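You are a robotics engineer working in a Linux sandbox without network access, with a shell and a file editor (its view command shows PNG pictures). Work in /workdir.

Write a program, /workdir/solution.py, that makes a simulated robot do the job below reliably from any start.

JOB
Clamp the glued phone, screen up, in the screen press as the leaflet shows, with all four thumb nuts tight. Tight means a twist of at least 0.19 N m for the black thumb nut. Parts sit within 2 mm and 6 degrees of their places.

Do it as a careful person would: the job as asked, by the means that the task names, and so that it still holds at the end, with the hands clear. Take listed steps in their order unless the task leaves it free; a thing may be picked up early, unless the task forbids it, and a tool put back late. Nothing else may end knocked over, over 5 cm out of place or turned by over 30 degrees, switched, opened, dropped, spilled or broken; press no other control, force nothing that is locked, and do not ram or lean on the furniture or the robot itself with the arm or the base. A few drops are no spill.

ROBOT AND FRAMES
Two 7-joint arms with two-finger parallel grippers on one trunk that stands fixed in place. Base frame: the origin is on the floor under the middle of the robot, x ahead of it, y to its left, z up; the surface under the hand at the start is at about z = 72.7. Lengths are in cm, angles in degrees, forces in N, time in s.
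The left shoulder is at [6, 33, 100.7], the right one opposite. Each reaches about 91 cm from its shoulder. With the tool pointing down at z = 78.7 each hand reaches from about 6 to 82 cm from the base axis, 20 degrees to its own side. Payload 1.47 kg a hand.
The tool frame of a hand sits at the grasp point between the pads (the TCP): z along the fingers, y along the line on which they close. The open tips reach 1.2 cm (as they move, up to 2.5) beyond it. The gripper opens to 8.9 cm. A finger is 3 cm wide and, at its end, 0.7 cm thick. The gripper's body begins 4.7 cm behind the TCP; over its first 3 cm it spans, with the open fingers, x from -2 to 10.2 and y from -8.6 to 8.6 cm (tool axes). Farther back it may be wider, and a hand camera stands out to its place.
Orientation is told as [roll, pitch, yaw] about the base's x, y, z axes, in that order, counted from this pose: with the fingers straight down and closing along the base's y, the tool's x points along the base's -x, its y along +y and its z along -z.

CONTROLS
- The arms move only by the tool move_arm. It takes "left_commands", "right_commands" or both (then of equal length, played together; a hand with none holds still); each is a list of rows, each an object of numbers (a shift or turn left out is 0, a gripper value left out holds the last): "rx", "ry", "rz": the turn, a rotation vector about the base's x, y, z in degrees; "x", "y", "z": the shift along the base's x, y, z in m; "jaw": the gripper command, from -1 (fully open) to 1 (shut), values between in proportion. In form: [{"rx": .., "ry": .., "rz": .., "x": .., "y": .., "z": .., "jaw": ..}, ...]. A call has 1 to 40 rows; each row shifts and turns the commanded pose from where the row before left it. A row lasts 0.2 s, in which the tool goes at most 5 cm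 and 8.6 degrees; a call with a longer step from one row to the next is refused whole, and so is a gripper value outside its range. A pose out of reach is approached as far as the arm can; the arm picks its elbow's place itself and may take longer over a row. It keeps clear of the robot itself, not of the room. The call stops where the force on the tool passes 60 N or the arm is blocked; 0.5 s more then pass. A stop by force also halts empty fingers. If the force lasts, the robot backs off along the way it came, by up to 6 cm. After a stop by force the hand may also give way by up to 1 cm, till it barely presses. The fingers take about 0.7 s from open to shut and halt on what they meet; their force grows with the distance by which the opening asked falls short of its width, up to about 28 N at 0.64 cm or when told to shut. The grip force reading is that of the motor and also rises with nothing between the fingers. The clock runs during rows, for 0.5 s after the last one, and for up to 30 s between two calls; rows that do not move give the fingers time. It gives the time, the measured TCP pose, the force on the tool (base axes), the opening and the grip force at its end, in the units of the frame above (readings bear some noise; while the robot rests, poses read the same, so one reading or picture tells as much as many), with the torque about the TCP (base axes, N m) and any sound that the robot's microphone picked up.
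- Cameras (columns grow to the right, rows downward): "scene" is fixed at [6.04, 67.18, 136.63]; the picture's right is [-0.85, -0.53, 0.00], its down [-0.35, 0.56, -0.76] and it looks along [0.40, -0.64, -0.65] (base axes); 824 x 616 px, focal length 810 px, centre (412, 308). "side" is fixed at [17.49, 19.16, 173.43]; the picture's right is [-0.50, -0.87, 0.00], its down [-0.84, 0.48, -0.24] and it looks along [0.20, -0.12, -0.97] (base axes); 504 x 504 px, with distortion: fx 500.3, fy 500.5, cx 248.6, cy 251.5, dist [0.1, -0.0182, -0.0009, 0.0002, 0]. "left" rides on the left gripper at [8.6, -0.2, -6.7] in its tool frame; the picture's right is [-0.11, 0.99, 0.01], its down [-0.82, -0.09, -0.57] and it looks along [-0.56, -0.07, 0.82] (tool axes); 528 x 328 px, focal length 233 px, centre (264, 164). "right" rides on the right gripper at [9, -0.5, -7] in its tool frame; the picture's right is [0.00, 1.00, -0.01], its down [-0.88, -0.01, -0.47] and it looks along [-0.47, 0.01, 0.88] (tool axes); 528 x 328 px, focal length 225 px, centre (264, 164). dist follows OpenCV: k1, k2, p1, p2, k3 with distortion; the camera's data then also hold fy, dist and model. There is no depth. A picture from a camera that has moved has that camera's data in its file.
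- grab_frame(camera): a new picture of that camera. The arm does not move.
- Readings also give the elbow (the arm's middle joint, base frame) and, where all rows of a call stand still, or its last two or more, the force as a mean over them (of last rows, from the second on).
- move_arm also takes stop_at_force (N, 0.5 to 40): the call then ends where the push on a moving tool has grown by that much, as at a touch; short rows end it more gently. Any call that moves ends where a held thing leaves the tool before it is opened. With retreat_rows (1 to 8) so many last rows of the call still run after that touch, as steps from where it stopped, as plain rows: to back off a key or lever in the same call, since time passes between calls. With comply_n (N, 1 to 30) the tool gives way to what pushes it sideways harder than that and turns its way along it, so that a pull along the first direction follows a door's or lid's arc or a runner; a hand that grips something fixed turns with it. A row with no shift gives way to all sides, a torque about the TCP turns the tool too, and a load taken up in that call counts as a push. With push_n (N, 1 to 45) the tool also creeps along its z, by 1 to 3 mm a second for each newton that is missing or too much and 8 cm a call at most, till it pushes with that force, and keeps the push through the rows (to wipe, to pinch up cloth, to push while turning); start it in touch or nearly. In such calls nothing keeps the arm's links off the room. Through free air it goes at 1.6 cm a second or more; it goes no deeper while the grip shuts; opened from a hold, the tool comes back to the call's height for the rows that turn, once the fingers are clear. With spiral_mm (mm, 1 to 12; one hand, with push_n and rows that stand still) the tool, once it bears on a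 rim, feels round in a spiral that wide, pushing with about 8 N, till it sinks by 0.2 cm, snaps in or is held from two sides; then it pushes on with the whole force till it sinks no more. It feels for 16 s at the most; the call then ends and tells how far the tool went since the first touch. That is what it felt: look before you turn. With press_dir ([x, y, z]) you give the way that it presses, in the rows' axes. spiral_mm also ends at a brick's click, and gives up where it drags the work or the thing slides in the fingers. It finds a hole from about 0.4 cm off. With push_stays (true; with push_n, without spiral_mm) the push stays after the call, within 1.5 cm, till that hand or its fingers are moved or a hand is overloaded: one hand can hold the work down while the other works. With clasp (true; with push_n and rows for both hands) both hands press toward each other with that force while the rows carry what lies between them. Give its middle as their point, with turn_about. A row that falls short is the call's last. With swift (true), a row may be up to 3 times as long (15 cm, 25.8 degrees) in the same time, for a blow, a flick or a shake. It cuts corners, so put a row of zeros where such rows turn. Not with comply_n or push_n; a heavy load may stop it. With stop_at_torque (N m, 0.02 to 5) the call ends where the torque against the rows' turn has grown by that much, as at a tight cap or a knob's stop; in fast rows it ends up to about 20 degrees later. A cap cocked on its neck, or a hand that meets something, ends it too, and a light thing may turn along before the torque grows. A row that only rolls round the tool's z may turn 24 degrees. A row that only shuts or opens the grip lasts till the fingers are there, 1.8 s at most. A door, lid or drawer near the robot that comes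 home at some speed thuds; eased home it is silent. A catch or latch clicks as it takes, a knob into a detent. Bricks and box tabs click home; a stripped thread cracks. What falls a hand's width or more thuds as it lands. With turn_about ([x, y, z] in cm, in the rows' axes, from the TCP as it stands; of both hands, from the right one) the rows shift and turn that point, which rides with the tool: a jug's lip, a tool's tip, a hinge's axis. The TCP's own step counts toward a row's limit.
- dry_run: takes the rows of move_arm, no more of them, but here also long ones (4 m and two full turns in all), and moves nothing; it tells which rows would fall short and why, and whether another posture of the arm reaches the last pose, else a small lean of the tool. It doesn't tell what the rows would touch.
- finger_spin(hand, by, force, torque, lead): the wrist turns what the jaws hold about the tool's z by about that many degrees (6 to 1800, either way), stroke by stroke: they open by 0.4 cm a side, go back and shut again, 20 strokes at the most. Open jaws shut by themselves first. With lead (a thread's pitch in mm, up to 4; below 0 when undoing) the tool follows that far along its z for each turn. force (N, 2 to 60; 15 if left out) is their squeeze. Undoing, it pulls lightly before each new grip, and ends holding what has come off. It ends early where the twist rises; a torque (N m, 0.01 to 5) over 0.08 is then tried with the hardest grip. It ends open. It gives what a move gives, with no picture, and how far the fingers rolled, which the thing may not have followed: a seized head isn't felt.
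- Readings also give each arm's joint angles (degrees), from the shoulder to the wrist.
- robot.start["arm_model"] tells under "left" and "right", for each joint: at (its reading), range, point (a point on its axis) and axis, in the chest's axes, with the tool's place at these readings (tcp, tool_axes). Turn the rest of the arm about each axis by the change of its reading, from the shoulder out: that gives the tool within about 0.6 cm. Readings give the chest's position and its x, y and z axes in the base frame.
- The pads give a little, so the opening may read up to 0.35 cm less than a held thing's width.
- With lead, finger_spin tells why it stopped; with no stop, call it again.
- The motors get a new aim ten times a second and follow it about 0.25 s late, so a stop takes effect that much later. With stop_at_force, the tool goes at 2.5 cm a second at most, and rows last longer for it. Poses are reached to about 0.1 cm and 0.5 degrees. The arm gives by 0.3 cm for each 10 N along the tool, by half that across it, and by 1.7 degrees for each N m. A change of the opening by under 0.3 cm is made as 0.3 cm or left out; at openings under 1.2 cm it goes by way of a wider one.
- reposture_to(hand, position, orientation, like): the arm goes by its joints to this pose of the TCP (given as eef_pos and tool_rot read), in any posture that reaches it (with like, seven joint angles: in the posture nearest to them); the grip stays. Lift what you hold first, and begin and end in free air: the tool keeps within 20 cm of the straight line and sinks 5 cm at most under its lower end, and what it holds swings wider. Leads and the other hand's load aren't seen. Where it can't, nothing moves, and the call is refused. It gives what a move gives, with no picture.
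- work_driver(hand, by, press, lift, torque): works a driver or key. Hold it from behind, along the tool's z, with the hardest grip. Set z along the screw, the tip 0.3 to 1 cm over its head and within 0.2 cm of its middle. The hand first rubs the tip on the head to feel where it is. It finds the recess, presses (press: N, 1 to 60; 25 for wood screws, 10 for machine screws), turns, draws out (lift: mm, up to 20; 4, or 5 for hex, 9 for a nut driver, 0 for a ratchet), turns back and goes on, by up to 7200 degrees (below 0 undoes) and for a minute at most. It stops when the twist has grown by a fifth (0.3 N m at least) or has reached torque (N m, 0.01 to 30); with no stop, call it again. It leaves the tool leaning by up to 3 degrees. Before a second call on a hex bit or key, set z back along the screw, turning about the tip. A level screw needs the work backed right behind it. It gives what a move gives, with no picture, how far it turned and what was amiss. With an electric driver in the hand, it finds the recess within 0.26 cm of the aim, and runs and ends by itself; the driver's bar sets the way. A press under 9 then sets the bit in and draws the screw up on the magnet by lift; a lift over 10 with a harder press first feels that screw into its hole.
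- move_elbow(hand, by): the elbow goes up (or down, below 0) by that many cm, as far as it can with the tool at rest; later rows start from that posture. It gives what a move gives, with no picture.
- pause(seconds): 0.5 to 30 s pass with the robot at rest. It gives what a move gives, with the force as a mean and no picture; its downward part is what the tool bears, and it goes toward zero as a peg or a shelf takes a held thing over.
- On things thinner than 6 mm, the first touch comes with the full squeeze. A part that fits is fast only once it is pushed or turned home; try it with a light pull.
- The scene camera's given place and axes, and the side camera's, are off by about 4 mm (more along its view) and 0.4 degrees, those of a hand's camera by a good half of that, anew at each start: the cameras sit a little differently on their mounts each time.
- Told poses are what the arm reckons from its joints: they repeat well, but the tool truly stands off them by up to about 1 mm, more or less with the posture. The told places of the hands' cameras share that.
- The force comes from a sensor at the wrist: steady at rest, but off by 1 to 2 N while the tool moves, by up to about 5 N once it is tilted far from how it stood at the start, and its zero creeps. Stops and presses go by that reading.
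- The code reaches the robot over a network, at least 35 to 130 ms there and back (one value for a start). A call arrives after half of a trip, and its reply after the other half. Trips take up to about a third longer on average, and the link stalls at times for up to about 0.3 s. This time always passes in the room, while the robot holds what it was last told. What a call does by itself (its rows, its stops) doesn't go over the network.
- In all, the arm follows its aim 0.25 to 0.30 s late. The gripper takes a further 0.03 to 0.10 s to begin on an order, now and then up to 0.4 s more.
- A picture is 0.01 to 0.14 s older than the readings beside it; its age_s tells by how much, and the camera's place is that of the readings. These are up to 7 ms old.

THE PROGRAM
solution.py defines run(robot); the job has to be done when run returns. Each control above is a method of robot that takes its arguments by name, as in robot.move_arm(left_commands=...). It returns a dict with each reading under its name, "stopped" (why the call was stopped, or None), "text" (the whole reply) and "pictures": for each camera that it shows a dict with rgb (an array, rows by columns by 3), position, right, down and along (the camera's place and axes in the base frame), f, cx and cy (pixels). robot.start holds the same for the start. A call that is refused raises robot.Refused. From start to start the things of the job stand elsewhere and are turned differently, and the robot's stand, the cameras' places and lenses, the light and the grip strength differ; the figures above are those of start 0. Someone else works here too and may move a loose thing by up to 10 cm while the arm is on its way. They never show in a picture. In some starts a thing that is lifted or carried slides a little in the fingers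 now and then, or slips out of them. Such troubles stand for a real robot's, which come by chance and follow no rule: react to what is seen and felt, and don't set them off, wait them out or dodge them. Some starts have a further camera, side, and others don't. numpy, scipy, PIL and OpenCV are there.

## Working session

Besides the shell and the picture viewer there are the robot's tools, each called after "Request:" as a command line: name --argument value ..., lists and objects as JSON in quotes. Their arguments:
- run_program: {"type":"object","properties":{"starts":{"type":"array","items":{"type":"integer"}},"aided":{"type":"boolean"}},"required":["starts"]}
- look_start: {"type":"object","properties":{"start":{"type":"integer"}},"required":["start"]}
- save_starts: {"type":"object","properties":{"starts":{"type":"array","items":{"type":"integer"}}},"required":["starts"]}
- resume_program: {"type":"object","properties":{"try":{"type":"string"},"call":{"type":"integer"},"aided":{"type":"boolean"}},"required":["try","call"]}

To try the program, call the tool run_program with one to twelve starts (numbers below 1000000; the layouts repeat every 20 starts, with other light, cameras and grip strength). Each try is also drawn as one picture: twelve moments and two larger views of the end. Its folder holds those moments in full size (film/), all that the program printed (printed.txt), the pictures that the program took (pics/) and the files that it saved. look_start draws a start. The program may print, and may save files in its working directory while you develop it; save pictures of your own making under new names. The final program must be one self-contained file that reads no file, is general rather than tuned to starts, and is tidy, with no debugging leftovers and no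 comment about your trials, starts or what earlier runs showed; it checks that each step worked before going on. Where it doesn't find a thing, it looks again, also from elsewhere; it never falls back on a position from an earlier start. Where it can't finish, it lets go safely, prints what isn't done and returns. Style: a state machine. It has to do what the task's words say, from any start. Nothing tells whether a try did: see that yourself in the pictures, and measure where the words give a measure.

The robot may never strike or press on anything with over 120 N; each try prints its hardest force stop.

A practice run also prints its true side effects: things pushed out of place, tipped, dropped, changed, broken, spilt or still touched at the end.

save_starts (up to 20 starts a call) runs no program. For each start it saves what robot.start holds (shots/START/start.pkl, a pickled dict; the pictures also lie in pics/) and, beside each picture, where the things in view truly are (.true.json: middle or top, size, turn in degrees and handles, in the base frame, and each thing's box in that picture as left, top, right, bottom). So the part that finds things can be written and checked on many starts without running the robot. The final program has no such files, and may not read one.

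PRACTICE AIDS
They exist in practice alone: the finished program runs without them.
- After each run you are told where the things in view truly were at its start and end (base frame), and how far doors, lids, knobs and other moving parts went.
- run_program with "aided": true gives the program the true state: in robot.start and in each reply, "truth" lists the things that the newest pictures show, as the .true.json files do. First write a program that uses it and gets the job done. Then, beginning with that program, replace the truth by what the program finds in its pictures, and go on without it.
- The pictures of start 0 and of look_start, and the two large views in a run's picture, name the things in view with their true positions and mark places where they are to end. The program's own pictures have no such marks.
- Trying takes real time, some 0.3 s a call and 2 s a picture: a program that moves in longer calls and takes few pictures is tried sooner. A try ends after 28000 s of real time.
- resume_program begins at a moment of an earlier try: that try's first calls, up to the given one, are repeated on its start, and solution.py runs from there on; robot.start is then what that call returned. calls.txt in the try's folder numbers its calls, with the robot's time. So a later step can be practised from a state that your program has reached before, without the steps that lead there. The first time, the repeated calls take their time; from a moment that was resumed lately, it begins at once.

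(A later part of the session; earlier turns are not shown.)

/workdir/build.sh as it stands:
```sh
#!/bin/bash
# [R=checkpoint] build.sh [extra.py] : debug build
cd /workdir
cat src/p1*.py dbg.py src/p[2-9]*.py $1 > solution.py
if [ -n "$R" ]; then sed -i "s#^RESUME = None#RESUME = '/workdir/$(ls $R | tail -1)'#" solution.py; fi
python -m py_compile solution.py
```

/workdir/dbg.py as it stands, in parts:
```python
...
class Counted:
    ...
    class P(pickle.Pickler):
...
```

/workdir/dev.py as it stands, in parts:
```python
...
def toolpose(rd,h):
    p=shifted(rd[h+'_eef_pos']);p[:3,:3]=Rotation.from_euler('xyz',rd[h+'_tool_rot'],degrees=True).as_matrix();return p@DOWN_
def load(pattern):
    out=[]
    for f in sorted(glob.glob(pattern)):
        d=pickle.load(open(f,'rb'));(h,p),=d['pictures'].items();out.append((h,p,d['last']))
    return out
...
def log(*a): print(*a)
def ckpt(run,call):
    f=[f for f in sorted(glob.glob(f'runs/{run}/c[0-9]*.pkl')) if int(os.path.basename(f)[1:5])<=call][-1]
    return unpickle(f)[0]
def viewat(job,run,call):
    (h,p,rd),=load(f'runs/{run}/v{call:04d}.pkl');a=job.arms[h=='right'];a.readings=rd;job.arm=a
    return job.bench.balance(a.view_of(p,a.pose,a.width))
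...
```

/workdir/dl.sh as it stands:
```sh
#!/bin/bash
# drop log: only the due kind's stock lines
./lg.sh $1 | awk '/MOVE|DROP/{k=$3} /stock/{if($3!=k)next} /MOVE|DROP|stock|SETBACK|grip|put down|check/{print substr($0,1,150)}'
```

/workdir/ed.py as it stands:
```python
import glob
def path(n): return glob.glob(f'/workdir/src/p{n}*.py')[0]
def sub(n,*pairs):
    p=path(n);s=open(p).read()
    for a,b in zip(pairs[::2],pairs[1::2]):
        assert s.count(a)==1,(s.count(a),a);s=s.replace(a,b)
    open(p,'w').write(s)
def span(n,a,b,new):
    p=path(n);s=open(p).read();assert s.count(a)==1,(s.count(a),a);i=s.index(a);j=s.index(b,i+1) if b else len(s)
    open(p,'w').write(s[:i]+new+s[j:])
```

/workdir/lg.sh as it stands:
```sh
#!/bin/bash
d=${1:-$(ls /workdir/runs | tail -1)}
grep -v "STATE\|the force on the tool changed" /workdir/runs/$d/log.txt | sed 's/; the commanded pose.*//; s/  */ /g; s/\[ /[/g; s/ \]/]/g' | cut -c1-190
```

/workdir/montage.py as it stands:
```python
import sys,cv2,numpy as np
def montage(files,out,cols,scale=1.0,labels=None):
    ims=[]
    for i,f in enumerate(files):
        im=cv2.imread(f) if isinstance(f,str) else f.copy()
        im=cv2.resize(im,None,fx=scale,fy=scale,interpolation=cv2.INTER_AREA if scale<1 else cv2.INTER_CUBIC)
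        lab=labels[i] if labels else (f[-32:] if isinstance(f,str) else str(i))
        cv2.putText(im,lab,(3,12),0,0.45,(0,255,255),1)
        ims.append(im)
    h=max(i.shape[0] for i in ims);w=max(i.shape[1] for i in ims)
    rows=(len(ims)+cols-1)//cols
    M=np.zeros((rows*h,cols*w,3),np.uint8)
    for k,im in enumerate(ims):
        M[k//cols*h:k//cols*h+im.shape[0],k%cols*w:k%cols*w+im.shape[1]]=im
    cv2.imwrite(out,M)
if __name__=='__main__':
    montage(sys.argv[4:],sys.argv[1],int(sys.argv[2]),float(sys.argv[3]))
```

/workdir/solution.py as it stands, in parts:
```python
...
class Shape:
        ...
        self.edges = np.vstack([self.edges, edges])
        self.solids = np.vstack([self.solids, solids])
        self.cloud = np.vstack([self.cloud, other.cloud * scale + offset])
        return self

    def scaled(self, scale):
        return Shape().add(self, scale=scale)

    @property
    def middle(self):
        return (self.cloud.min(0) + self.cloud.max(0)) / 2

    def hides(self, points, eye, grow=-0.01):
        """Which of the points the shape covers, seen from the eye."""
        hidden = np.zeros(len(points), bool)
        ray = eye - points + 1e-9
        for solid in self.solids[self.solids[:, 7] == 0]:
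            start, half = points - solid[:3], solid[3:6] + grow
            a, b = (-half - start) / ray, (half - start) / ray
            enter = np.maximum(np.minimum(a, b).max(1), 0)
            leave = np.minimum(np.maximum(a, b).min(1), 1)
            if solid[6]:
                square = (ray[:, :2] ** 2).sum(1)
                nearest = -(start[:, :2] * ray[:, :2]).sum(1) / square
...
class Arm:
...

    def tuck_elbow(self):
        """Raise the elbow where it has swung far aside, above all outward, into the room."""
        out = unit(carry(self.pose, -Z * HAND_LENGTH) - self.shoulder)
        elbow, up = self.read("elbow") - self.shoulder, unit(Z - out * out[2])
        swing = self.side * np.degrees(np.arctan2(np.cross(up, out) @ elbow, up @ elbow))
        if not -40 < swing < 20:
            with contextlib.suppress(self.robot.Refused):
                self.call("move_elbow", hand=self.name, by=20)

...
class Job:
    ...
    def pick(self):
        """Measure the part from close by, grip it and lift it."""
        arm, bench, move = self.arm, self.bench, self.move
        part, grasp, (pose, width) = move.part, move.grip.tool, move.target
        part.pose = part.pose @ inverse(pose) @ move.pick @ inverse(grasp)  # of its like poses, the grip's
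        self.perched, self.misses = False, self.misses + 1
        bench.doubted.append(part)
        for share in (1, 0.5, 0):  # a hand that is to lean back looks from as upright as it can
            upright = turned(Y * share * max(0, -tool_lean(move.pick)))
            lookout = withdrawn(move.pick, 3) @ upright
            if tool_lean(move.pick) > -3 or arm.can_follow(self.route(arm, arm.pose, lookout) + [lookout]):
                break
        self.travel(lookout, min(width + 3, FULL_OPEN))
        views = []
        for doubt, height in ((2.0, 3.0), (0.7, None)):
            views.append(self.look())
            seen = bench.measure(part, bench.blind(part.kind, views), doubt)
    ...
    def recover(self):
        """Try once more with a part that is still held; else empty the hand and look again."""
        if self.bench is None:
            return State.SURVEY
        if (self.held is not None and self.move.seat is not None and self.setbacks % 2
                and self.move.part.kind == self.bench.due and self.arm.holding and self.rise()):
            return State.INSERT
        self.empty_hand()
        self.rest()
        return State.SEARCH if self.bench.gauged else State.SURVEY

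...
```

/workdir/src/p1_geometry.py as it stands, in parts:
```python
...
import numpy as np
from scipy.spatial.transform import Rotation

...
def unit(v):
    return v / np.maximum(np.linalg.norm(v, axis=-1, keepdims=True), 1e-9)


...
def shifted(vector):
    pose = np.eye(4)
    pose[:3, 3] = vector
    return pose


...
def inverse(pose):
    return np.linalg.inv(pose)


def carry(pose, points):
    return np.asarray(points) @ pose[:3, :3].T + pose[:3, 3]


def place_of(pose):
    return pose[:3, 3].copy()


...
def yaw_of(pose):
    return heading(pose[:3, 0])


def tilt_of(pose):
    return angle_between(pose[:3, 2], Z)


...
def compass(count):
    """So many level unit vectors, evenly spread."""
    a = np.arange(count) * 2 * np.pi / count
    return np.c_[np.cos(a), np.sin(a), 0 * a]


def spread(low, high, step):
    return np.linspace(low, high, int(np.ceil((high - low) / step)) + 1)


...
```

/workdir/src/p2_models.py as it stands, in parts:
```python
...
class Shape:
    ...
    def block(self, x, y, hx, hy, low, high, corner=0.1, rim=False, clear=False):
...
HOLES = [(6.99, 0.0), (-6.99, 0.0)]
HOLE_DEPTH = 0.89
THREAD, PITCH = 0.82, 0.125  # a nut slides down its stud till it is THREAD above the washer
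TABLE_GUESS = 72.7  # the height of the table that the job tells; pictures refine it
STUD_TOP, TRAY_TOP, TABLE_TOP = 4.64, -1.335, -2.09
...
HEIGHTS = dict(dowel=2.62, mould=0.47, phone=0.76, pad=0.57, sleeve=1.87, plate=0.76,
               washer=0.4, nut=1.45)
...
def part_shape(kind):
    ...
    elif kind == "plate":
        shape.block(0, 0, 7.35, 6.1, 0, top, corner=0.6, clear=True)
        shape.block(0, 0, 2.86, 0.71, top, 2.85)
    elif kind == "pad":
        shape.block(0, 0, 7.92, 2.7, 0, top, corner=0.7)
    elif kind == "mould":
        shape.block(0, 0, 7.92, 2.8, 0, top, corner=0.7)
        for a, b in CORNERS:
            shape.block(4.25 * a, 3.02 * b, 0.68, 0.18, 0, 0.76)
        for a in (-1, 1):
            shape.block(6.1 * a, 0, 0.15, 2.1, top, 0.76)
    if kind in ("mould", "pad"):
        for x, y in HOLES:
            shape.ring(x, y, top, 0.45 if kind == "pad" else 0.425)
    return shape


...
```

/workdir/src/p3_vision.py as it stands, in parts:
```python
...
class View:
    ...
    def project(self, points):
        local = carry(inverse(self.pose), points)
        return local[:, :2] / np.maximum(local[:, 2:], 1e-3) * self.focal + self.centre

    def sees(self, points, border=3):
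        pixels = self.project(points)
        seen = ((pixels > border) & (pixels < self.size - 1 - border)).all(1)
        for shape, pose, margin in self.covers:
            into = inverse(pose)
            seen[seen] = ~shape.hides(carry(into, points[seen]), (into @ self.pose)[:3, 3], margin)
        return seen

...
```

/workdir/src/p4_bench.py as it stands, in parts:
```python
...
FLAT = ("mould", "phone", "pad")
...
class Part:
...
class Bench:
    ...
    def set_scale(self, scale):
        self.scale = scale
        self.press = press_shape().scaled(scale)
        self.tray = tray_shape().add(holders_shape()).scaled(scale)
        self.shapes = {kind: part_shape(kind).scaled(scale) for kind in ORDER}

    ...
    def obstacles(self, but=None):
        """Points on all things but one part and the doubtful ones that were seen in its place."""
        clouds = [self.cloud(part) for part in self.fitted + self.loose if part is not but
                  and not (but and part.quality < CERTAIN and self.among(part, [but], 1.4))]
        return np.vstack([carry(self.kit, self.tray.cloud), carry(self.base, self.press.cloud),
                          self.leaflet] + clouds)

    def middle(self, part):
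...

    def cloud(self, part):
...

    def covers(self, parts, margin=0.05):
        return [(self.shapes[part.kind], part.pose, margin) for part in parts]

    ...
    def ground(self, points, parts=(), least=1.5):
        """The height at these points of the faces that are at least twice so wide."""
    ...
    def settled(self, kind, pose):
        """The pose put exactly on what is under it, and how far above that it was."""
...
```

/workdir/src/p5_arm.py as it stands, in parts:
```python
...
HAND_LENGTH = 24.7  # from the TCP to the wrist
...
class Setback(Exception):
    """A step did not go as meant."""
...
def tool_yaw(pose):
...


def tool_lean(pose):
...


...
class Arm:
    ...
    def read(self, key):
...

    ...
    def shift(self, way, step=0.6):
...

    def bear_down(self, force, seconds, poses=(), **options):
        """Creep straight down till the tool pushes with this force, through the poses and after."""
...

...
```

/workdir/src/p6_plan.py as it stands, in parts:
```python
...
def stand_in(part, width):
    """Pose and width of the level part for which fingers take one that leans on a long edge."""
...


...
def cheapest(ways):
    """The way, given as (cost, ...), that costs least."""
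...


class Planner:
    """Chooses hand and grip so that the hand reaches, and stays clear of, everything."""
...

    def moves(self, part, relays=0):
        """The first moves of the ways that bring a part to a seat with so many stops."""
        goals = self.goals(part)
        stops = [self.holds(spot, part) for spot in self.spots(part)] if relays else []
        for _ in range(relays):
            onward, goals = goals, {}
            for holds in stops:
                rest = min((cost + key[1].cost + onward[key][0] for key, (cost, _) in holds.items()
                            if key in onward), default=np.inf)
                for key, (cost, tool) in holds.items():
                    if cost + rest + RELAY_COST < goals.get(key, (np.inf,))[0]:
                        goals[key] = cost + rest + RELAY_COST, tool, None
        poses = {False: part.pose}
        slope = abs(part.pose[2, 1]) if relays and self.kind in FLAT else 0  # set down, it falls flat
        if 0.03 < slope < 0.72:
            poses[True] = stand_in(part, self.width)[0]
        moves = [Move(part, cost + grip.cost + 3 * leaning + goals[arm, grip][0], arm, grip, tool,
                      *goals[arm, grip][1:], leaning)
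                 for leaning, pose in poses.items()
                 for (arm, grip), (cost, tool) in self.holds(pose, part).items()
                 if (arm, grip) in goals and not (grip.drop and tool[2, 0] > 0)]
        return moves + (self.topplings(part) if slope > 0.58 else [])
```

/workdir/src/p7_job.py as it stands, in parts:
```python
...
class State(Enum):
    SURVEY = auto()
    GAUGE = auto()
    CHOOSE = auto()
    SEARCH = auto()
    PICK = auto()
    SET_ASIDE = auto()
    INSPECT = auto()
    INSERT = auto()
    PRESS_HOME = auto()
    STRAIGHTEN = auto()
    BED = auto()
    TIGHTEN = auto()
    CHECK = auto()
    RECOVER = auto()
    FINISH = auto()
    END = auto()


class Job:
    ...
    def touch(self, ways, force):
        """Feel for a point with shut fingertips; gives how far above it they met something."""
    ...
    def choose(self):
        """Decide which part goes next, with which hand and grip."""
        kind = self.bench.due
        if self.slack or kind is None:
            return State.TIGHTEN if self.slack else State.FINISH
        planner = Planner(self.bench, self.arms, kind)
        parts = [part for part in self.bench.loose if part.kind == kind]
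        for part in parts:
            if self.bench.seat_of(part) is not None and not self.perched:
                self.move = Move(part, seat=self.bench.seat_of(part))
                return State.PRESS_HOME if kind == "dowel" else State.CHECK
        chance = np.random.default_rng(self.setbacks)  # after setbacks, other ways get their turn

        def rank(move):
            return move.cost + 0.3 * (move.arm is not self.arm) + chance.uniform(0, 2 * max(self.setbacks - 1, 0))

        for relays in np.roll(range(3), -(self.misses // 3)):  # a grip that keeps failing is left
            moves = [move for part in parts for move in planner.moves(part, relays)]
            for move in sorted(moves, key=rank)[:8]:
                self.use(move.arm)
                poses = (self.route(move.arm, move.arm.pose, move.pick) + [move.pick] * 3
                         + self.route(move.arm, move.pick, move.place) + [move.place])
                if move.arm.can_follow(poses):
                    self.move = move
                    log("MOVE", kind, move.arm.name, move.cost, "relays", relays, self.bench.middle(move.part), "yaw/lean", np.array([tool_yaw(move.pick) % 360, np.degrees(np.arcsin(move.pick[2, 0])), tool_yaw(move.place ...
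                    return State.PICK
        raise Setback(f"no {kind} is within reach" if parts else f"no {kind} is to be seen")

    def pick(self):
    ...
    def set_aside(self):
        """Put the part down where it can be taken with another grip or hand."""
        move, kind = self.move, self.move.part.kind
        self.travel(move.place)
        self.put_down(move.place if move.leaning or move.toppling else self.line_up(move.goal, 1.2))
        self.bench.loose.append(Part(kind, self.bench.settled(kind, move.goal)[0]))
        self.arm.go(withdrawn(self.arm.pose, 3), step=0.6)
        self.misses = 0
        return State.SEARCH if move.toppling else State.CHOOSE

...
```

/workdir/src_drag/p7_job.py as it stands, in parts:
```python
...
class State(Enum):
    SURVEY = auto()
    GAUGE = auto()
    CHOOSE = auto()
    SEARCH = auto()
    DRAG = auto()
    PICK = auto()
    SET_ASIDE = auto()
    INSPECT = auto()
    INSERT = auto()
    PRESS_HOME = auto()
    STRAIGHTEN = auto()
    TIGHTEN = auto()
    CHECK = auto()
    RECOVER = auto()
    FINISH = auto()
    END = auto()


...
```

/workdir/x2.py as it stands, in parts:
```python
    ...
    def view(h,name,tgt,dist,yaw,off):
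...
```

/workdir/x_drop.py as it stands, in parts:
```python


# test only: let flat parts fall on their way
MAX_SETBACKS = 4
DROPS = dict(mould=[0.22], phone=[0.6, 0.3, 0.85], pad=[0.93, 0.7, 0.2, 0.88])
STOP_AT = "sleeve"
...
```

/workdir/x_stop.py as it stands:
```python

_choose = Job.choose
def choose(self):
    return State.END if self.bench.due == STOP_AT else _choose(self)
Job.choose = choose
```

Request:
resume_program --try "065_start246" --call 283

```text
start 246: the program ran to its end; ended at 795 s after 87 calls; force stops 0; side effects: sp mould was dropped, not set down; picture: runs/066_start246/film.png
truly, at the start (base frame, cm): brass dowel middle [42.3, 10.3, 75.2], turned 64.0 degrees; brass dowel middle [56.9, -35.7, 75.2], turned -67.0 degrees; blue mould middle [60.1, 3.3, 75.1], turned 89.0 degrees; glued phone middle [60.1, 12.5, 75.1], turned 88.0 degrees; foam pad middle [59.7, 20.3, 75.0], turned -92.0 degrees; clear pressure plate middle [60.5, -25.6, 76.2], turned 89.0 degrees; red stop sleeve middle [40.4, 20.2, 74.1], turned 15.0 degrees; white washer middle [49.4, -21.0, 74.9], turned 96.0 degrees; red stop sleeve middle [69.1, -13.3, 74.8], turned 52.0 degrees; white washer middle [49.2, -27.1, 74.9], turned -92.0 degrees; red stop sleeve middle [44.3, 0.7, 74.8], turned 166.0 degrees; white washer middle [49.1, -33.2, 74.9], turned -108.0 degrees; red stop sleeve middle [49.4, 24.3, 74.8], turned -115.0 degrees; white washer middle [48.9, -39.4, 74.9], turned 77.0 degrees; black thumb nut middle [40.8, -15.9, 74.6], turned 147.0 degrees; black thumb nut middle [41.3, -24.1, 74.6], turned 60.0 degrees
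truly, at the end (base frame, cm): brass dowel middle [65.0, -10.7, 75.7], turned 48.0 degrees; brass dowel middle [50.7, -10.3, 75.7], turned -37.0 degrees; blue mould middle [58.9, -0.5, 74.9], turned 89.0 degrees; glued phone middle [60.1, 12.5, 75.1], turned 88.0 degrees; foam pad middle [59.7, 20.3, 75.0], turned -92.0 degrees; clear pressure plate middle [60.5, -25.6, 76.2], turned 89.0 degrees; red stop sleeve middle [40.4, 20.2, 74.1], turned 15.0 degrees; white washer middle [49.4, -21.0, 74.9], turned 96.0 degrees; red stop sleeve middle [69.1, -13.2, 74.8], turned 52.0 degrees; white washer middle [49.2, -27.1, 74.9], turned -92.0 degrees; red stop sleeve middle [44.3, 0.7, 74.8], turned 166.0 degrees; white washer middle [49.1, -33.2, 74.9], turned -108.0 degrees; red stop sleeve middle [49.4, 24.3, 74.8], turned -115.0 degrees; white washer middle [48.9, -39.4, 74.9], turned 77.0 degrees; black thumb nut middle [40.8, -15.9, 74.6], turned 147.0 degrees; black thumb nut middle [41.3, -24.1, 74.6], turned 60.0 degrees
inspect: dropped for a test
choose: no mould is within reach
choose: no mould is within reach
choose: no mould is within reach
Not done: 1 x mould to fit, 1 x phone to fit, 1 x pad to fit, 4 x sleeve to fit, 1 x plate to fit, 4 x washer to fit, 4 x nut to fit.
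```

```bash
cd /workdir && cp final_064.py solution.py; ./dl.sh
```

```text
[284] MOVE mould right 0.11 relays 0 [59.32 2.03 74.8] yaw/lean [178. 0. 178. 0.] seat 0 
[294] grip -0.358 4.7 [0.3 0.6 0.6]
[296] DROP mould 0.22
[297] SETBACK dropped for a test 
[320] stock mould [59.1 -0.43 74.64] t10 q0.81
[320] SETBACK no mould is within reach 
[343] stock mould [59.09 -0.39 74.67] t8 q0.77
[343] SETBACK no mould is within reach 
[366] stock mould [59.12 -0.4 74.74] t4 q0.76
[366] SETBACK no mould is within reach 
```

```bash
cd /workdir && cat > e66.py <<'E'
from ed import *
sub(6,'''    def moves(self, part, relays=0):''','''    def ways_out(self, part):
        """Level ways along which a part can slide to where a grip has room: (cost, way)."""
        bench, kind = self.bench, self.kind
        things = bench.obstacles(part)
        things = KDTree(things[things[:, 2] > bench.ground(things) + 0.1])

        def room(pose):
            return things.query(bench.cloud(Part(kind, pose)))[0].min()

        for direction in compass(12):
            pose = bench.settled(kind, part.pose)[0]
            for far in spread(0.5, 5, 0.5):
                least = min(room(pose), 0.6) - 0.1
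                pose, fall = bench.settled(kind, shifted(0.5 * direction) @ pose)
                if fall < -0.3 or room(pose) < least:
                    break
                if far > 1.2:
                    holds = self.holds(stand_in(Part(kind, pose), self.width)[0] if kind in FLAT else pose, part)
                    yield from ((far + cost, far * direction) for cost, _ in holds.values())

    def moves(self, part, relays=0):''')
sub(1,'''from scipy.spatial.transform''','''from scipy.spatial import KDTree
from scipy.spatial.transform''')
sub(7,'''    PICK = auto()
''','''    DRAG = auto()
    PICK = auto()
''','''        raise Setback(f"no {kind} is within reach" if parts else f"no {kind} is to be seen")
''','''        if parts and self.setbacks % 2:
            return State.DRAG
        raise Setback(f"no {kind} is within reach" if parts else f"no {kind} is to be seen")

    def drag(self):
        """Slide a part that leaves no room for a grip into the open, under shut fingertips."""
        bench, kind, ways = self.bench, self.bench.due, []
        for part in filter(lambda part: part.kind == kind, bench.loose):
            top = carry(part.pose, Z * HEIGHTS[kind] * bench.scale)
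            if kind not in FLAT:
                top = np.r_[bench.middle(part)[:2], bench.cloud(part)[:, 2].max()]
            if touches := self.touches(top):
                ways += [(*way, touches) for way in Planner(bench, self.arms, kind).ways_out(part)]
        if not ways:
            raise Setback(f"no {kind} is within reach")
        way, touches = cheapest(ways)
        log("DRAG", kind, way)  #DBG
        if abs(self.touch(touches, 3)) > 0.5:
            raise Setback(f"the {kind} is not where it was seen")
        poses = [shifted(way * share) @ self.arm.pose for share in spread(0, 1, 0.05)]
        self.arm.bear_down(4, 0.4, poses, comply_n=8)
        log("DRAG", kind, "end", place_of(self.arm.pose) - place_of(poses[0]), self.arm.read("force"))  #DBG
        self.arm.shift(Z * 3)
        self.setbacks += 1
        return State.SEARCH
''')
E
python e66.py; cat > t99.py <<'E'
exec(open('dev.py').read())
def test(run,call):
    job=ckpt(run,call);B=job.bench;B.set_scale(B.scale);kind=B.due
    for p in B.loose:
        if p.kind!=kind: continue
        t=time.time();P=Planner(B,job.arms,kind);W=sorted(P.ways_out(p),key=lambda w:w[0])
        top=carry(p.pose,Z*HEIGHTS[kind]*B.scale) if kind in FLAT else np.r_[B.middle(p)[:2],B.cloud(p)[:,2].max()]
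        print(run,call,kind,carry(inverse(B.kit),B.middle(p)),round(tilt_of(p.pose)),len(W),[(round(float(c),1),w) for c,w in W[:2]],len(P.touches(top,job.arm)),round(time.time()-t,1))
for c in (320,343,366): test('066_start246',c)
test('047_start214',9999)
E
python t99.py; ./lg.sh 047_start214 | grep "stock washer" | tail -3
```

```text
066_start246 320 mould [ 0.92 10.12 -0.49] 10 169 [(3.3, array([0. , 2.5, 0. ])), (3.3, array([0. , 2.5, 0. ]))] 96 0.5
066_start246 343 mould [ 0.91 10.17 -0.47] 8 114 [(3.0, array([0., 3., 0.])), (3.0, array([0., 3., 0.]))] 96 0.3
066_start246 366 mould [ 0.94 10.16 -0.4 ] 4 228 [(3.0, array([0., 3., 0.])), (3.0, array([0., 3., 0.]))] 96 0.4
047_start214 9999 washer [15.88  2.68 -1.29] 35 94 [(3.2, array([-1.3 ,  0.75,  0.  ])), (3.3, array([-1.5,  0. ,  0. ]))] 2 3.3
[640] stock washer [80.34 -0.69 74.31] t41 q0.82
[664] stock washer
[664] stock washer [80.39 -0.72 74.24] t35 q0.88
```

```bash
cd /workdir; grep -c "def drag" src/p7_job.py; sed -i 's/mould=\[0.22\]/mould=[]/; s/^MAX_SETBACKS = 4/MAX_SETBACKS = 5/' x_drop.py && R='runs/066_start246/c0320_CHOOSE*' ./build.sh x_drop.py; grep "SETBACK" runs/047_start214/log.txt | tail -6 | cut -c1-70
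```

```text
1
[570] SETBACK stopped in row 3 (right hand): the held thing left the t
[594] SETBACK no washer is within reach 
[617] SETBACK no washer is within reach 
[640] SETBACK no washer is within reach 
[664] SETBACK no washer is within reach 
```

Request:
resume_program --try "066_start246" --call 320

```text
start 246: the program ran to its end; ended at 859 s after 77 calls; force stops 0; side effects: sp mould was dropped, not set down; picture: runs/067_start246/film.png
truly, at the start (base frame, cm): brass dowel middle [42.3, 10.3, 75.2], turned 64.0 degrees; brass dowel middle [56.9, -35.7, 75.2], turned -67.0 degrees; blue mould middle [60.1, 3.3, 75.1], turned 89.0 degrees; glued phone middle [60.1, 12.5, 75.1], turned 88.0 degrees; foam pad middle [59.7, 20.3, 75.0], turned -92.0 degrees; clear pressure plate middle [60.5, -25.6, 76.2], turned 89.0 degrees; red stop sleeve middle [40.4, 20.2, 74.1], turned 15.0 degrees; white washer middle [49.4, -21.0, 74.9], turned 96.0 degrees; red stop sleeve middle [69.1, -13.3, 74.8], turned 52.0 degrees; white washer middle [49.2, -27.1, 74.9], turned -92.0 degrees; red stop sleeve middle [44.3, 0.7, 74.8], turned 166.0 degrees; white washer middle [49.1, -33.2, 74.9], turned -108.0 degrees; red stop sleeve middle [49.4, 24.3, 74.8], turned -115.0 degrees; white washer middle [48.9, -39.4, 74.9], turned 77.0 degrees; black thumb nut middle [40.8, -15.9, 74.6], turned 147.0 degrees; black thumb nut middle [41.3, -24.1, 74.6], turned 60.0 degrees
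truly, at the end (base frame, cm): brass dowel middle [65.0, -10.7, 75.7], turned 48.0 degrees; brass dowel middle [50.7, -10.3, 75.7], turned -37.0 degrees; blue mould middle [58.9, -0.1, 75.0], turned 88.0 degrees; glued phone middle [60.1, 12.5, 75.1], turned 88.0 degrees; foam pad middle [59.7, 20.3, 75.0], turned -92.0 degrees; clear pressure plate middle [60.5, -25.6, 76.2], turned 89.0 degrees; red stop sleeve middle [40.4, 20.2, 74.1], turned 15.0 degrees; white washer middle [49.4, -21.0, 74.9], turned 96.0 degrees; red stop sleeve middle [69.1, -13.2, 74.8], turned 52.0 degrees; white washer middle [49.2, -27.1, 74.9], turned -92.0 degrees; red stop sleeve middle [44.3, 0.7, 74.8], turned 166.0 degrees; white washer middle [49.1, -33.2, 74.9], turned -108.0 degrees; red stop sleeve middle [49.4, 24.3, 74.8], turned -115.0 degrees; white washer middle [48.9, -39.4, 74.9], turned 77.0 degrees; black thumb nut middle [40.8, -15.9, 74.6], turned 147.0 degrees; black thumb nut middle [41.3, -24.1, 74.6], turned 60.0 degrees
choose: no mould is within reach
choose: no mould is within reach
Not done: 1 x mould to fit, 1 x phone to fit, 1 x pad to fit, 4 x sleeve to fit, 1 x plate to fit, 4 x washer to fit, 4 x nut to fit.
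```

```bash
cd /workdir && cp final_064.py solution.py; sed -i 's/MOVE|DROP/MOVE|DROP|DRAG/g; s/|grip|put down//' dl.sh; ./dl.sh
```

```text
[320] DRAG mould [0. 2.5 0.]
[326] DRAG mould end [0. 2.15 0.13] [-0.6 -3.7 3.7]
[345] stock mould [59.12 0.02 74.69] t8 q0.77
[345] SETBACK no mould is within reach 
[368] stock mould [59.15 -0. 74.72] t5 q0.78
[368] DRAG mould [0. 2.5 0.]
[374] DRAG mould end [-0.04 2.17 0.01] [-0.8 -3.4 3.]
[393] stock mould [59.14 -0.04 74.64] t11 q0.73
[393] SETBACK no mould is within reach 
```

```bash
cd /workdir && cat > e67.py <<'E'
from ed import *
span(7,'''        bench, kind, ways = self.bench, self.bench.due, []
''','''        log("DRAG", kind, way)''','''        bench, kind = self.bench, self.bench.due
        planner = Planner(bench, self.arms, kind)
        for part in bench.loose:
            if part.kind == kind and (ways := list(planner.ways_out(part))):
                way, = cheapest(ways)
                if touches := self.touches(bench.purchase(part, way)):
                    break
        else:
            raise Setback(f"no {kind} is within reach")
        way = way + unit(way) * (kind == "mould")  # the fingertips first slip up to its tab
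''')
sub(4,'''    def covers(self, parts''','''    def purchase(self, part, way):
        """Where on a part's top fingertips can draw it along a way."""
        if part.kind not in FLAT:
            return np.r_[self.middle(part)[:2], self.cloud(part)[:, 2].max()]
        x, y = (MOULD_TABS, 1.2 * np.sign(way @ part.pose[:3, 1])) if part.kind == "mould" else (0, 0)
        return carry(part.pose, self.scale * np.array([x, y, HEIGHTS[part.kind]]))

    def covers(self, parts''')
sub(2,'''HOLE_DEPTH = 0.89
''','''HOLE_DEPTH = 0.89
MOULD_TABS = 4.25  # how far along it they stand
''','shape.block(4.25 * a,','shape.block(MOULD_TABS * a,')
E
python e67.py; R='runs/066_start246/c0320_CHOOSE*' ./build.sh x_drop.py
```

```text
(no output)
```

Request:
resume_program --try "066_start246" --call 320

```text
start 246: the program ran to its end; ended at 1275 s after 245 calls; force stops 0; side effects: none; picture: runs/068_start246/film.png
truly, at the start (base frame, cm): brass dowel middle [42.3, 10.3, 75.2], turned 64.0 degrees; brass dowel middle [56.9, -35.7, 75.2], turned -67.0 degrees; blue mould middle [60.1, 3.3, 75.1], turned 89.0 degrees; glued phone middle [60.1, 12.5, 75.1], turned 88.0 degrees; foam pad middle [59.7, 20.3, 75.0], turned -92.0 degrees; clear pressure plate middle [60.5, -25.6, 76.2], turned 89.0 degrees; red stop sleeve middle [40.4, 20.2, 74.1], turned 15.0 degrees; white washer middle [49.4, -21.0, 74.9], turned 96.0 degrees; red stop sleeve middle [69.1, -13.3, 74.8], turned 52.0 degrees; white washer middle [49.2, -27.1, 74.9], turned -92.0 degrees; red stop sleeve middle [44.3, 0.7, 74.8], turned 166.0 degrees; white washer middle [49.1, -33.2, 74.9], turned -108.0 degrees; red stop sleeve middle [49.4, 24.3, 74.8], turned -115.0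 degrees; white washer middle [48.9, -39.4, 74.9], turned 77.0 degrees; black thumb nut middle [40.8, -15.9, 74.6], turned 147.0 degrees; black thumb nut middle [41.3, -24.1, 74.6], turned 60.0 degrees
truly, at the end (base frame, cm): brass dowel middle [65.0, -10.7, 75.7], turned 47.0 degrees; brass dowel middle [50.6, -10.3, 75.7], turned -40.0 degrees; blue mould middle [57.8, -10.4, 75.7], turned 88.0 degrees; glued phone middle [58.1, -11.8, 76.5], turned 88.0 degrees; foam pad middle [59.7, 20.3, 75.0], turned -92.0 degrees; clear pressure plate middle [60.5, -25.6, 76.2], turned 89.0 degrees; red stop sleeve middle [40.4, 20.2, 74.1], turned 15.0 degrees; white washer middle [49.4, -21.0, 74.9], turned 96.0 degrees; red stop sleeve middle [69.1, -13.2, 74.8], turned 52.0 degrees; white washer middle [49.2, -27.1, 74.9], turned -92.0 degrees; red stop sleeve middle [44.3, 0.7, 74.8], turned 166.0 degrees; white washer middle [49.1, -33.2, 74.9], turned -108.0 degrees; red stop sleeve middle [49.4, 24.3, 74.8], turned -115.0 degrees; white washer middle [48.9, -39.4, 74.9], turned 77.0 degrees; black thumb nut middle [40.8, -15.9, 74.6], turned 147.0 degrees; black thumb nut middle [41.3, -24.1, 74.6], turned 60.0 degrees
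inspect: dropped for a test
inspect: dropped for a test
inspect: dropped for a test
choose: no phone is to be seen
choose: no phone is to be seen
choose: no phone is to be seen
choose: no phone is to be seen
Not done: 1 x phone to fit, 1 x pad to fit, 4 x sleeve to fit, 1 x plate to fit, 4 x washer to fit, 4 x nut to fit.
```

```bash
cd /workdir && cp final_064.py solution.py; ./dl.sh
```

```text
[320] DRAG mould [0. 3.5 0.]
[326] DRAG mould end [-0.03 3.16 -0.02] [-0.8 -3.7 4.6]
[345] stock mould [59.49 1.06 74.98] t3 q0.73
[346] MOVE mould right 0.266 relays 0 [59.49 1.06 74.98] yaw/lean [186. 0. 178. 0.] seat 0 
[383] check mould [0. 0.1 0.] [0.03 0.21 0.07] 0.889 791.1
[386] MOVE phone left 1.874 relays 0 [60.3 12.6 74.95] yaw/lean [178. 0. 358. 0.] seat 0 
[396] DROP phone 0.6
[397] SETBACK dropped for a test 
[420] stock phone [58.89 -1.32 74.3] t1 q0.63
[420] stock phone [59.32 -1.64 75.33] t7 q0.97
[421] MOVE phone right 2.34 relays 0 [59.32 -1.64 75.33] yaw/lean [180. 0. 178. 0.] seat 0 
[431] DROP phone 0.3
[432] SETBACK dropped for a test 
[455] stock phone [59.89 5.29 74.86] t7 q0.77
[458] MOVE phone right 3.145 relays 0 [59.89 5.29 74.86] yaw/lean [177. 0. 178. 0.] seat 0 
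[468] DROP phone 0.85
[469] SETBACK dropped for a test 
[492] stock phone
[492] stock phone
[492] SETBACK no phone is to be seen 
[515] stock phone
[515] stock phone
[515] SETBACK no phone is to be seen 
[538] stock phone
[538] stock phone
[538] SETBACK no phone is to be seen 
[561] stock phone
[561] stock phone
[561] SETBACK no phone is to be seen 
```

```bash
cd /workdir && cat > t100.py <<'E'
# t100.py RUN lo hi x y z half : crops of the logged views
exec(open('dev.py').read())
run,lo,hi=sys.argv[1],int(sys.argv[2]),int(sys.argv[3]);spot=np.array(list(map(float,sys.argv[4:7])));half=float(sys.argv[7])
job=ckpt(run,hi);C=[int(os.path.basename(f)[1:5]) for f in sorted(glob.glob(f'runs/{run}/v0*.pkl'))]
V=[viewat(job,run,c) for c in C if lo<c<=hi];ims=[]
for v in sorted(V,key=lambda view:(not view.sees(spot[None],40)[0],np.linalg.norm(place_of(view.pose)-spot)))[:3]:
    u=v.project(spot[None])[0];h=int(half*v.focal/np.linalg.norm(place_of(v.pose)-spot))
    ims.append(cv2.resize(cv2.getRectSubPix(np.ascontiguousarray(v.image[...,::-1].astype(np.uint8)),(2*h,2*h),(float(u[0]),float(u[1]))),(300,300),interpolation=cv2.INTER_CUBIC))
montage(ims,'tmp/m.png',3,1.0)
E
python t100.py 068_start246 469 492 58.1 -11.8 76.5 10
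```

```text
(no output)
```

View /workdir/tmp/m.png

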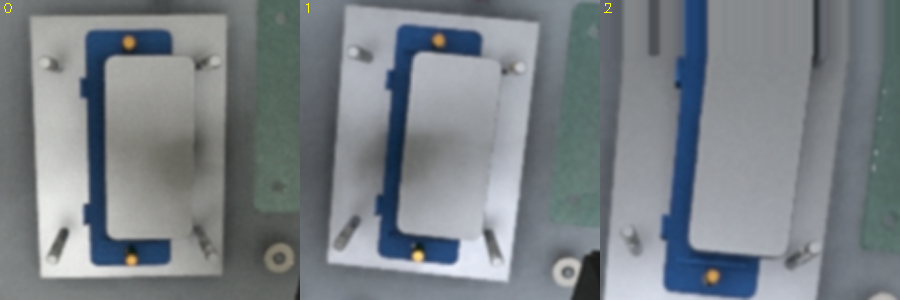

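```bash
cd /workdir; rm -rf src_bak13; cp -r src src_bak13; sed -i 's/^DROPS = .*/DROPS = dict(pad=[0.7, 0.2, 0.93, 0.87])/' x_drop.py && R='runs/068_start246/c0455_CHOOSE*' ./build.sh x_drop.py
```

```text
(no output)
```

Request:
resume_program --try "068_start246" --call 455

```text
start 246: the program ran to its end; ended at 1297 s after 168 calls; force stops 0; side effects: sp foam was dropped, not set down; picture: runs/069_start246/film.png
truly, at the start (base frame, cm): brass dowel middle [42.3, 10.3, 75.2], turned 64.0 degrees; brass dowel middle [56.9, -35.7, 75.2], turned -67.0 degrees; blue mould middle [60.1, 3.3, 75.1], turned 89.0 degrees; glued phone middle [60.1, 12.5, 75.1], turned 88.0 degrees; foam pad middle [59.7, 20.3, 75.0], turned -92.0 degrees; clear pressure plate middle [60.5, -25.6, 76.2], turned 89.0 degrees; red stop sleeve middle [40.4, 20.2, 74.1], turned 15.0 degrees; white washer middle [49.4, -21.0, 74.9], turned 96.0 degrees; red stop sleeve middle [69.1, -13.3, 74.8], turned 52.0 degrees; white washer middle [49.2, -27.1, 74.9], turned -92.0 degrees; red stop sleeve middle [44.3, 0.7, 74.8], turned 166.0 degrees; white washer middle [49.1, -33.2, 74.9], turned -108.0 degrees; red stop sleeve middle [49.4, 24.3, 74.8], turned -115.0 degrees; white washer middle [48.9, -39.4, 74.9], turned 77.0 degrees; black thumb nut middle [40.8, -15.9, 74.6], turned 147.0 degrees; black thumb nut middle [41.3, -24.1, 74.6], turned 60.0 degrees
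truly, at the end (base frame, cm): brass dowel middle [64.9, -10.7, 75.7], turned 46.0 degrees; brass dowel middle [50.6, -10.3, 75.7], turned -38.0 degrees; blue mould middle [57.7, -10.4, 75.7], turned 88.0 degrees; glued phone middle [57.7, -10.5, 76.2], turned -92.0 degrees; foam pad middle [58.9, -0.6, 74.7], turned -91.0 degrees; clear pressure plate middle [60.5, -25.6, 76.2], turned 89.0 degrees; red stop sleeve middle [40.4, 20.2, 74.1], turned 15.0 degrees; white washer middle [49.4, -21.0, 74.9], turned 96.0 degrees; red stop sleeve middle [69.1, -13.2, 74.8], turned 52.0 degrees; white washer middle [49.2, -27.1, 74.9], turned -92.0 degrees; red stop sleeve middle [44.3, 0.7, 74.8], turned 166.0 degrees; white washer middle [49.1, -33.2, 74.9], turned -108.0 degrees; red stop sleeve middle [49.4, 24.3, 74.8], turned -115.0 degrees; white washer middle [48.9, -39.4, 74.9], turned 77.0 degrees; black thumb nut middle [40.8, -15.9, 74.6], turned 147.0 degrees; black thumb nut middle [41.3, -24.1, 74.6], turned 60.0 degrees
inspect: dropped for a test
inspect: the hand fell short
choose: no pad is within reach
choose: no pad is within reach
Not done: 1 x pad to fit, 4 x sleeve to fit, 1 x plate to fit, 4 x washer to fit, 4 x nut to fit.
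```

```bash
cd /workdir && cp final_064.py solution.py; ./dl.sh
```

```text
[458] MOVE phone right 3.145 relays 0 [59.89 5.29 74.86] yaw/lean [177. 0. 178. 0.] seat 0 
[494] check phone [-0.15 0.04 0.] [0.12 0.32 0.03] 0.95 1012.9
[497] MOVE pad left 2.286 relays 0 [59.96 20.42 74.85] yaw/lean [178. 0. 178. 0.] seat 0 
[507] DROP pad 0.7
[508] SETBACK dropped for a test 
[531] stock pad [58.98 -1.31 75.2] t6 q0.93
[532] MOVE pad right 4.61 relays 0 [58.98 -1.31 75.2] yaw/lean [177. 0. 178. 0.] seat 0 
[543] SETBACK the hand fell short 
[570] stock pad [59.07 -1.02 74.99] t3 q0.78
[570] SETBACK no pad is within reach 
[593] stock pad [59.01 -1. 74.85] t0 q0.87
[593] DRAG pad [0. 2. 0.]
[599] DRAG pad end [0.04 1.81 0.01] [0.5 -2.5 4.5]
[619] stock pad [59.03 -0.55 74.64] t10 q0.79
[619] SETBACK no pad is within reach 
```

```bash
cd /workdir && cat > x_w.py <<'E'


MAX_SETBACKS = 8
STOP_AT = "nut"
E
cat x_stop.py >> x_w.py; R='runs/047_start214/c0594_CHOOSE*' ./build.sh x_w.py; grep -n "^RESUME" solution.py
```

```text
128:RESUME = '/workdir/runs/047_start214/c0594_CHOOSE.pkl'
```

Request:
resume_program --try "047_start214" --call 594

```text
start 214: the program ran to its end; ended at 1365 s after 116 calls; force stops 0; side effects: none; picture: runs/070_start214/film.png
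truly, at the start (base frame, cm): brass dowel middle [53.9, 25.7, 75.5], turned -17.0 degrees; brass dowel middle [52.0, 12.7, 75.5], turned -84.0 degrees; blue mould middle [68.0, 12.1, 75.4], turned 76.0 degrees; glued phone middle [72.0, 20.4, 75.4], turned -96.0 degrees; foam pad middle [71.9, 28.6, 75.3], turned -104.0 degrees; clear pressure plate middle [62.9, -19.7, 76.4], turned 55.0 degrees; red stop sleeve middle [47.3, 10.6, 74.4], turned -38.0 degrees; white washer middle [54.4, -7.6, 75.2], turned -108.0 degrees; red stop sleeve middle [60.8, 20.8, 75.2], turned 167.0 degrees; white washer middle [53.1, -13.3, 75.2], turned -89.0 degrees; red stop sleeve middle [56.9, 14.0, 75.2], turned 71.0 degrees; white washer middle [51.7, -18.9, 75.2], turned 57.0 degrees; red stop sleeve middle [57.7, 27.7, 75.2], turned -66.0 degrees; white washer middle [50.4, -24.6, 75.2], turned -108.0 degrees; black thumb nut middle [49.2, -10.5, 75.0], turned 46.0 degrees; black thumb nut middle [47.4, 4.7, 74.3], turned 138.0 degrees
truly, at the end (base frame, cm): brass dowel middle [70.8, -1.2, 76.0], turned 31.0 degrees; brass dowel middle [57.7, 2.0, 76.0], turned -64.0 degrees; blue mould middle [64.3, 0.3, 76.0], turned 77.0 degrees; glued phone middle [64.2, 0.4, 76.4], turned -103.0 degrees; foam pad middle [64.3, 0.4, 77.1], turned -104.0 degrees; clear pressure plate middle [64.3, 0.4, 78.8], turned 76.0 degrees; red stop sleeve middle [57.9, -2.7, 76.5], turned -126.0 degrees; white washer middle [57.9, -2.7, 78.3], turned -76.0 degrees; red stop sleeve middle [60.1, 6.1, 76.5], turned 78.0 degrees; white washer middle [79.0, 0.4, 73.7], turned -176.0 degrees; red stop sleeve middle [68.5, -5.2, 76.5], turned 114.0 degrees; white washer middle [60.0, 6.1, 78.3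], turned 58.0 degrees; red stop sleeve middle [70.6, 3.5, 76.5], turned 175.0 degrees; white washer middle [68.5, -5.2, 78.3], turned -137.0 degrees; black thumb nut middle [49.2, -10.5, 75.0], turned 46.0 degrees; black thumb nut middle [47.5, 4.7, 74.3], turned 138.0 degrees
drag: the fingertips met nothing
choose: no washer is within reach
choose: no washer is within reach
search: stopped in row 10 (right hand): the arm was blocked (forearm on something outside); the commanded po
recover: stopped in row 4 (right hand): the arm was blocked; the commanded pose is now the measured one
Not done: 1 x washer to fit, 4 x nut to fit.
```

```bash
cd /workdir && cp final_064.py solution.py; ./dl.sh
```

```text
[594] DRAG washer [-1.3 0.75 0.]
[601] SETBACK the fingertips met nothing 
[623] stock washer [80.14 -0.3 73.7] t0 q0.83
[623] SETBACK no washer is within reach 
[645] stock washer [80.17 -0.32 73.7] t0 q0.87
[645] DRAG washer [-2. 0. 0.]
[651] DRAG washer end [-1.94 -0.02 -0.36] [-1.5 -0.3 4.4]
[671] stock washer [79.9 -0.22 73.7] t0 q0.77
[671] SETBACK no washer is within reach 
[693] stock washer [79.85 -0.19 73.7] t0 q0.90
[693] DRAG washer [-1.3 0.75 0.]
[699] DRAG washer end [-0.94 0.7 -0.05] [1.2 -0.2 3.9]
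[703] SETBACK stopped in row 10 (right hand): the arm was blocked (forearm on something outside)
[706] SETBACK stopped in row 4 (right hand): the arm was blocked
```

```bash
cd /workdir; ./lg.sh 070_start214 | grep "touch\|short\|stop\|tuck" | cut -c1-170; python - <<'E'
import glob
from montage import montage
F=sorted(glob.glob('runs/070_start214/film/*.png'))[-3:]
montage(F,'tmp/m.png',3,0.42,[f.split('/')[-1] for f in F])
E
```

```text
[598] tuck right 27 13 0.07
[647] tuck right 36 30 0.022
[650] touch right [-0.07 0.05 -0.09] -160.0 30.0
[670] tuck left 21 16 0.024
[695] tuck right 40 13 0.132
[698] touch right [-0.05 0.04 -0.07] -140.0 30.0
[703] stop: stopped in row 10 (right hand): the arm was blocked (forearm on something outside)
[703] short [42.86 -24. 91.53] [42.42 -25.49 91.72] [0.19 -0.3 -0.53] [31.3 -27.4 -17.4 158.1 -27.3 29.6 35.4]
[703] SETBACK stopped in row 10 (right hand): the arm was blocked (forearm on something outside)
[706] stop: stopped in row 4 (right hand): the arm was blocked
[706] SETBACK stopped in row 4 (right hand): the arm was blocked
[709] stop: stopped in row 4 (right hand): the arm was blocked (forearm on something outside)
```

View /workdir/tmp/m.png

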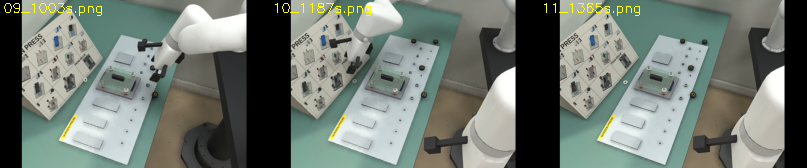

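```bash
cd /workdir && cat > t101.py <<'E'
exec(open('dev.py').read())
run='070_start214'
for f in sorted(glob.glob(f'runs/{run}/v0*.pkl')):
    (h,p,rd),=load(f)
    if h=='right':
        T=toolpose(rd,h);print(f[-8:-4],place_of(T).round(),'wrist',carry(T,-Z*HAND_LENGTH).round(),'elbow',np.array(rd['right_elbow']).round(),round(tool_yaw(T)%360),round(tool_lean(T)))
for c in (703,709):
    j=ckpt(run,c);a=j.arms[1];print(c,j.setbacks,place_of(a.pose),carry(a.pose,-Z*HAND_LENGTH),a.read('elbow'),round(tool_yaw(a.pose)%360),round(tool_lean(a.pose)),a.read('force'))
K=inverse(j.bench.kit);print(carry(K,a.read('elbow')),carry(K@a.pose,-Z*HAND_LENGTH),carry(K,a.shoulder),yaw_of(j.bench.kit))
E
python t101.py | awk 'NR<=4 || NR>12'; grep -i "force\|side" runs/070_start214/printed.txt | head -3
```

```text
0607 [54. -8. 92.] wrist [ 44.  -8. 114.] elbow [ 14. -31. 129.] 180 22
0609 [ 45. -30.  92.] wrist [ 36. -30. 115.] elbow [ -2. -29. 129.] 180 22
0611 [ 63. -30.  92.] wrist [ 54. -30. 115.] elbow [ 16. -34. 129.] 180 22
0613 [ 68. -10.  92.] wrist [ 59. -10. 115.] elbow [ 24. -30. 124.] 180 22
0687 [53. -8. 92.] wrist [ 44.  -8. 115.] elbow [ 14. -31. 129.] 180 22
0689 [ 45. -30.  92.] wrist [ 36. -30. 115.] elbow [ -2. -29. 129.] 180 22
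0691 [ 63. -30.  92.] wrist [ 54. -30. 115.] elbow [ 16. -35. 129.] 180 22
0693 [ 68. -10.  92.] wrist [ 59. -10. 115.] elbow [ 24. -30. 124.] 180 22
0702 [51. -4. 92.] wrist [ 41.  -4. 114.] elbow [ 12. -28. 129.] 180 22
703 7 [ 42.86 -24.    91.53] [ 33.73 -24.01 114.48] [ -0.89 -39.   129.01] 181 22 [-0.2  1.2  0.5]
709 8 [ 42.39 -25.64  92.48] [ 34.18 -25.47 115.78] [ -2.32 -38.61 128.7 ] 181 19 [-0.2  0.9  0.6]
[-55.63 -53.54  53.17] [-23.23 -32.21  40.25] [-48.86 -46.14  25.17] -13.559137720001988
search: stopped in row 10 (right hand): the arm was blocked (forearm on something outside); the commanded po
```

```bash
cd /workdir && cat > e68.py <<'E'
from ed import *
sub(7,'''        if parts and self.setbacks % 2:
''','''        if parts and 1 < self.setbacks < MAX_SETBACKS - 1:
''','''        if abs(self.touch(touches, 3)) > 0.5:
''','''        bench.doubted.append(part)
        if abs(self.touch(touches, 3)) > 0.5:
''','''        self.setbacks += 1
        return State.SEARCH
''','''        self.setbacks += 1
        return State.RECOVER
''','''return State.SEARCH if move.toppling''','''return State.RECOVER if move.toppling''',
'''            return State.SURVEY
        if (self.held''','''            return State.SURVEY
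        if self.arm.blocked:
            self.arm.tuck_elbow()
        if (self.held''')
sub(5,'''    def tuck_elbow(self):
        """Raise the elbow where it has swung far aside, above all outward, into the room."""
''','''    @property
    def blocked(self):
        """Whether the last move ended with a link of the arm against something."""
        return "on something outside" in (self.readings.get("stopped") or "")

    def tuck_elbow(self):
        """Raise the elbow where it has swung far aside, above all outward, into the room."""
''','''        if not -40 < swing < 20:''','''        if self.blocked or not -40 < swing < 20:''')
E
python e68.py; grep -l "blocked" runs/0[4-6]*/log.txt runs/0[4-6]*/printed.txt; for r in 055_start221 061_start246 061_start258 064_start300 064_start318 070_start214; do [ -d runs/$r ] && echo $r $(stat -c %y runs/$r/solution.py | cut -c12-19) $(stat -c %y runs/$r/film.png | cut -c12-19); done; ls -d runs/055* | while read d; do stat -c %y $d/film.png | cut -c12-16; done | sort | tr '\n' ' '; ls -d runs/055* | while read d; do stat -c %y $d/solution.py | cut -c12-16; done | sort | tr '\n' ' '
```

```text
runs/040_start114/log.txt
runs/040_start117/log.txt
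runs/041_start134/log.txt
runs/042_start134/log.txt
runs/043_start147/log.txt
runs/043_start154/log.txt
runs/046_start174/log.txt
runs/047_start214/log.txt
runs/047_start217/log.txt
runs/051_start234/log.txt
runs/043_start147/printed.txt
061_start246 21:09:47 00:00:00
061_start258 21:09:49 00:00:00
064_start300 05:21:21 00:00:00
064_start318 05:21:26 00:00:00
070_start214 07:50:35 00:00:00
00:00 00:00 00:00 00:00 00:00 00:00 00:00 00:00 00:00 00:00 00:00 00:00 17:50 17:50 17:50 17:50 17:50 17:50 17:50 17:50 17:50 17:51 17:51 17:51 
```

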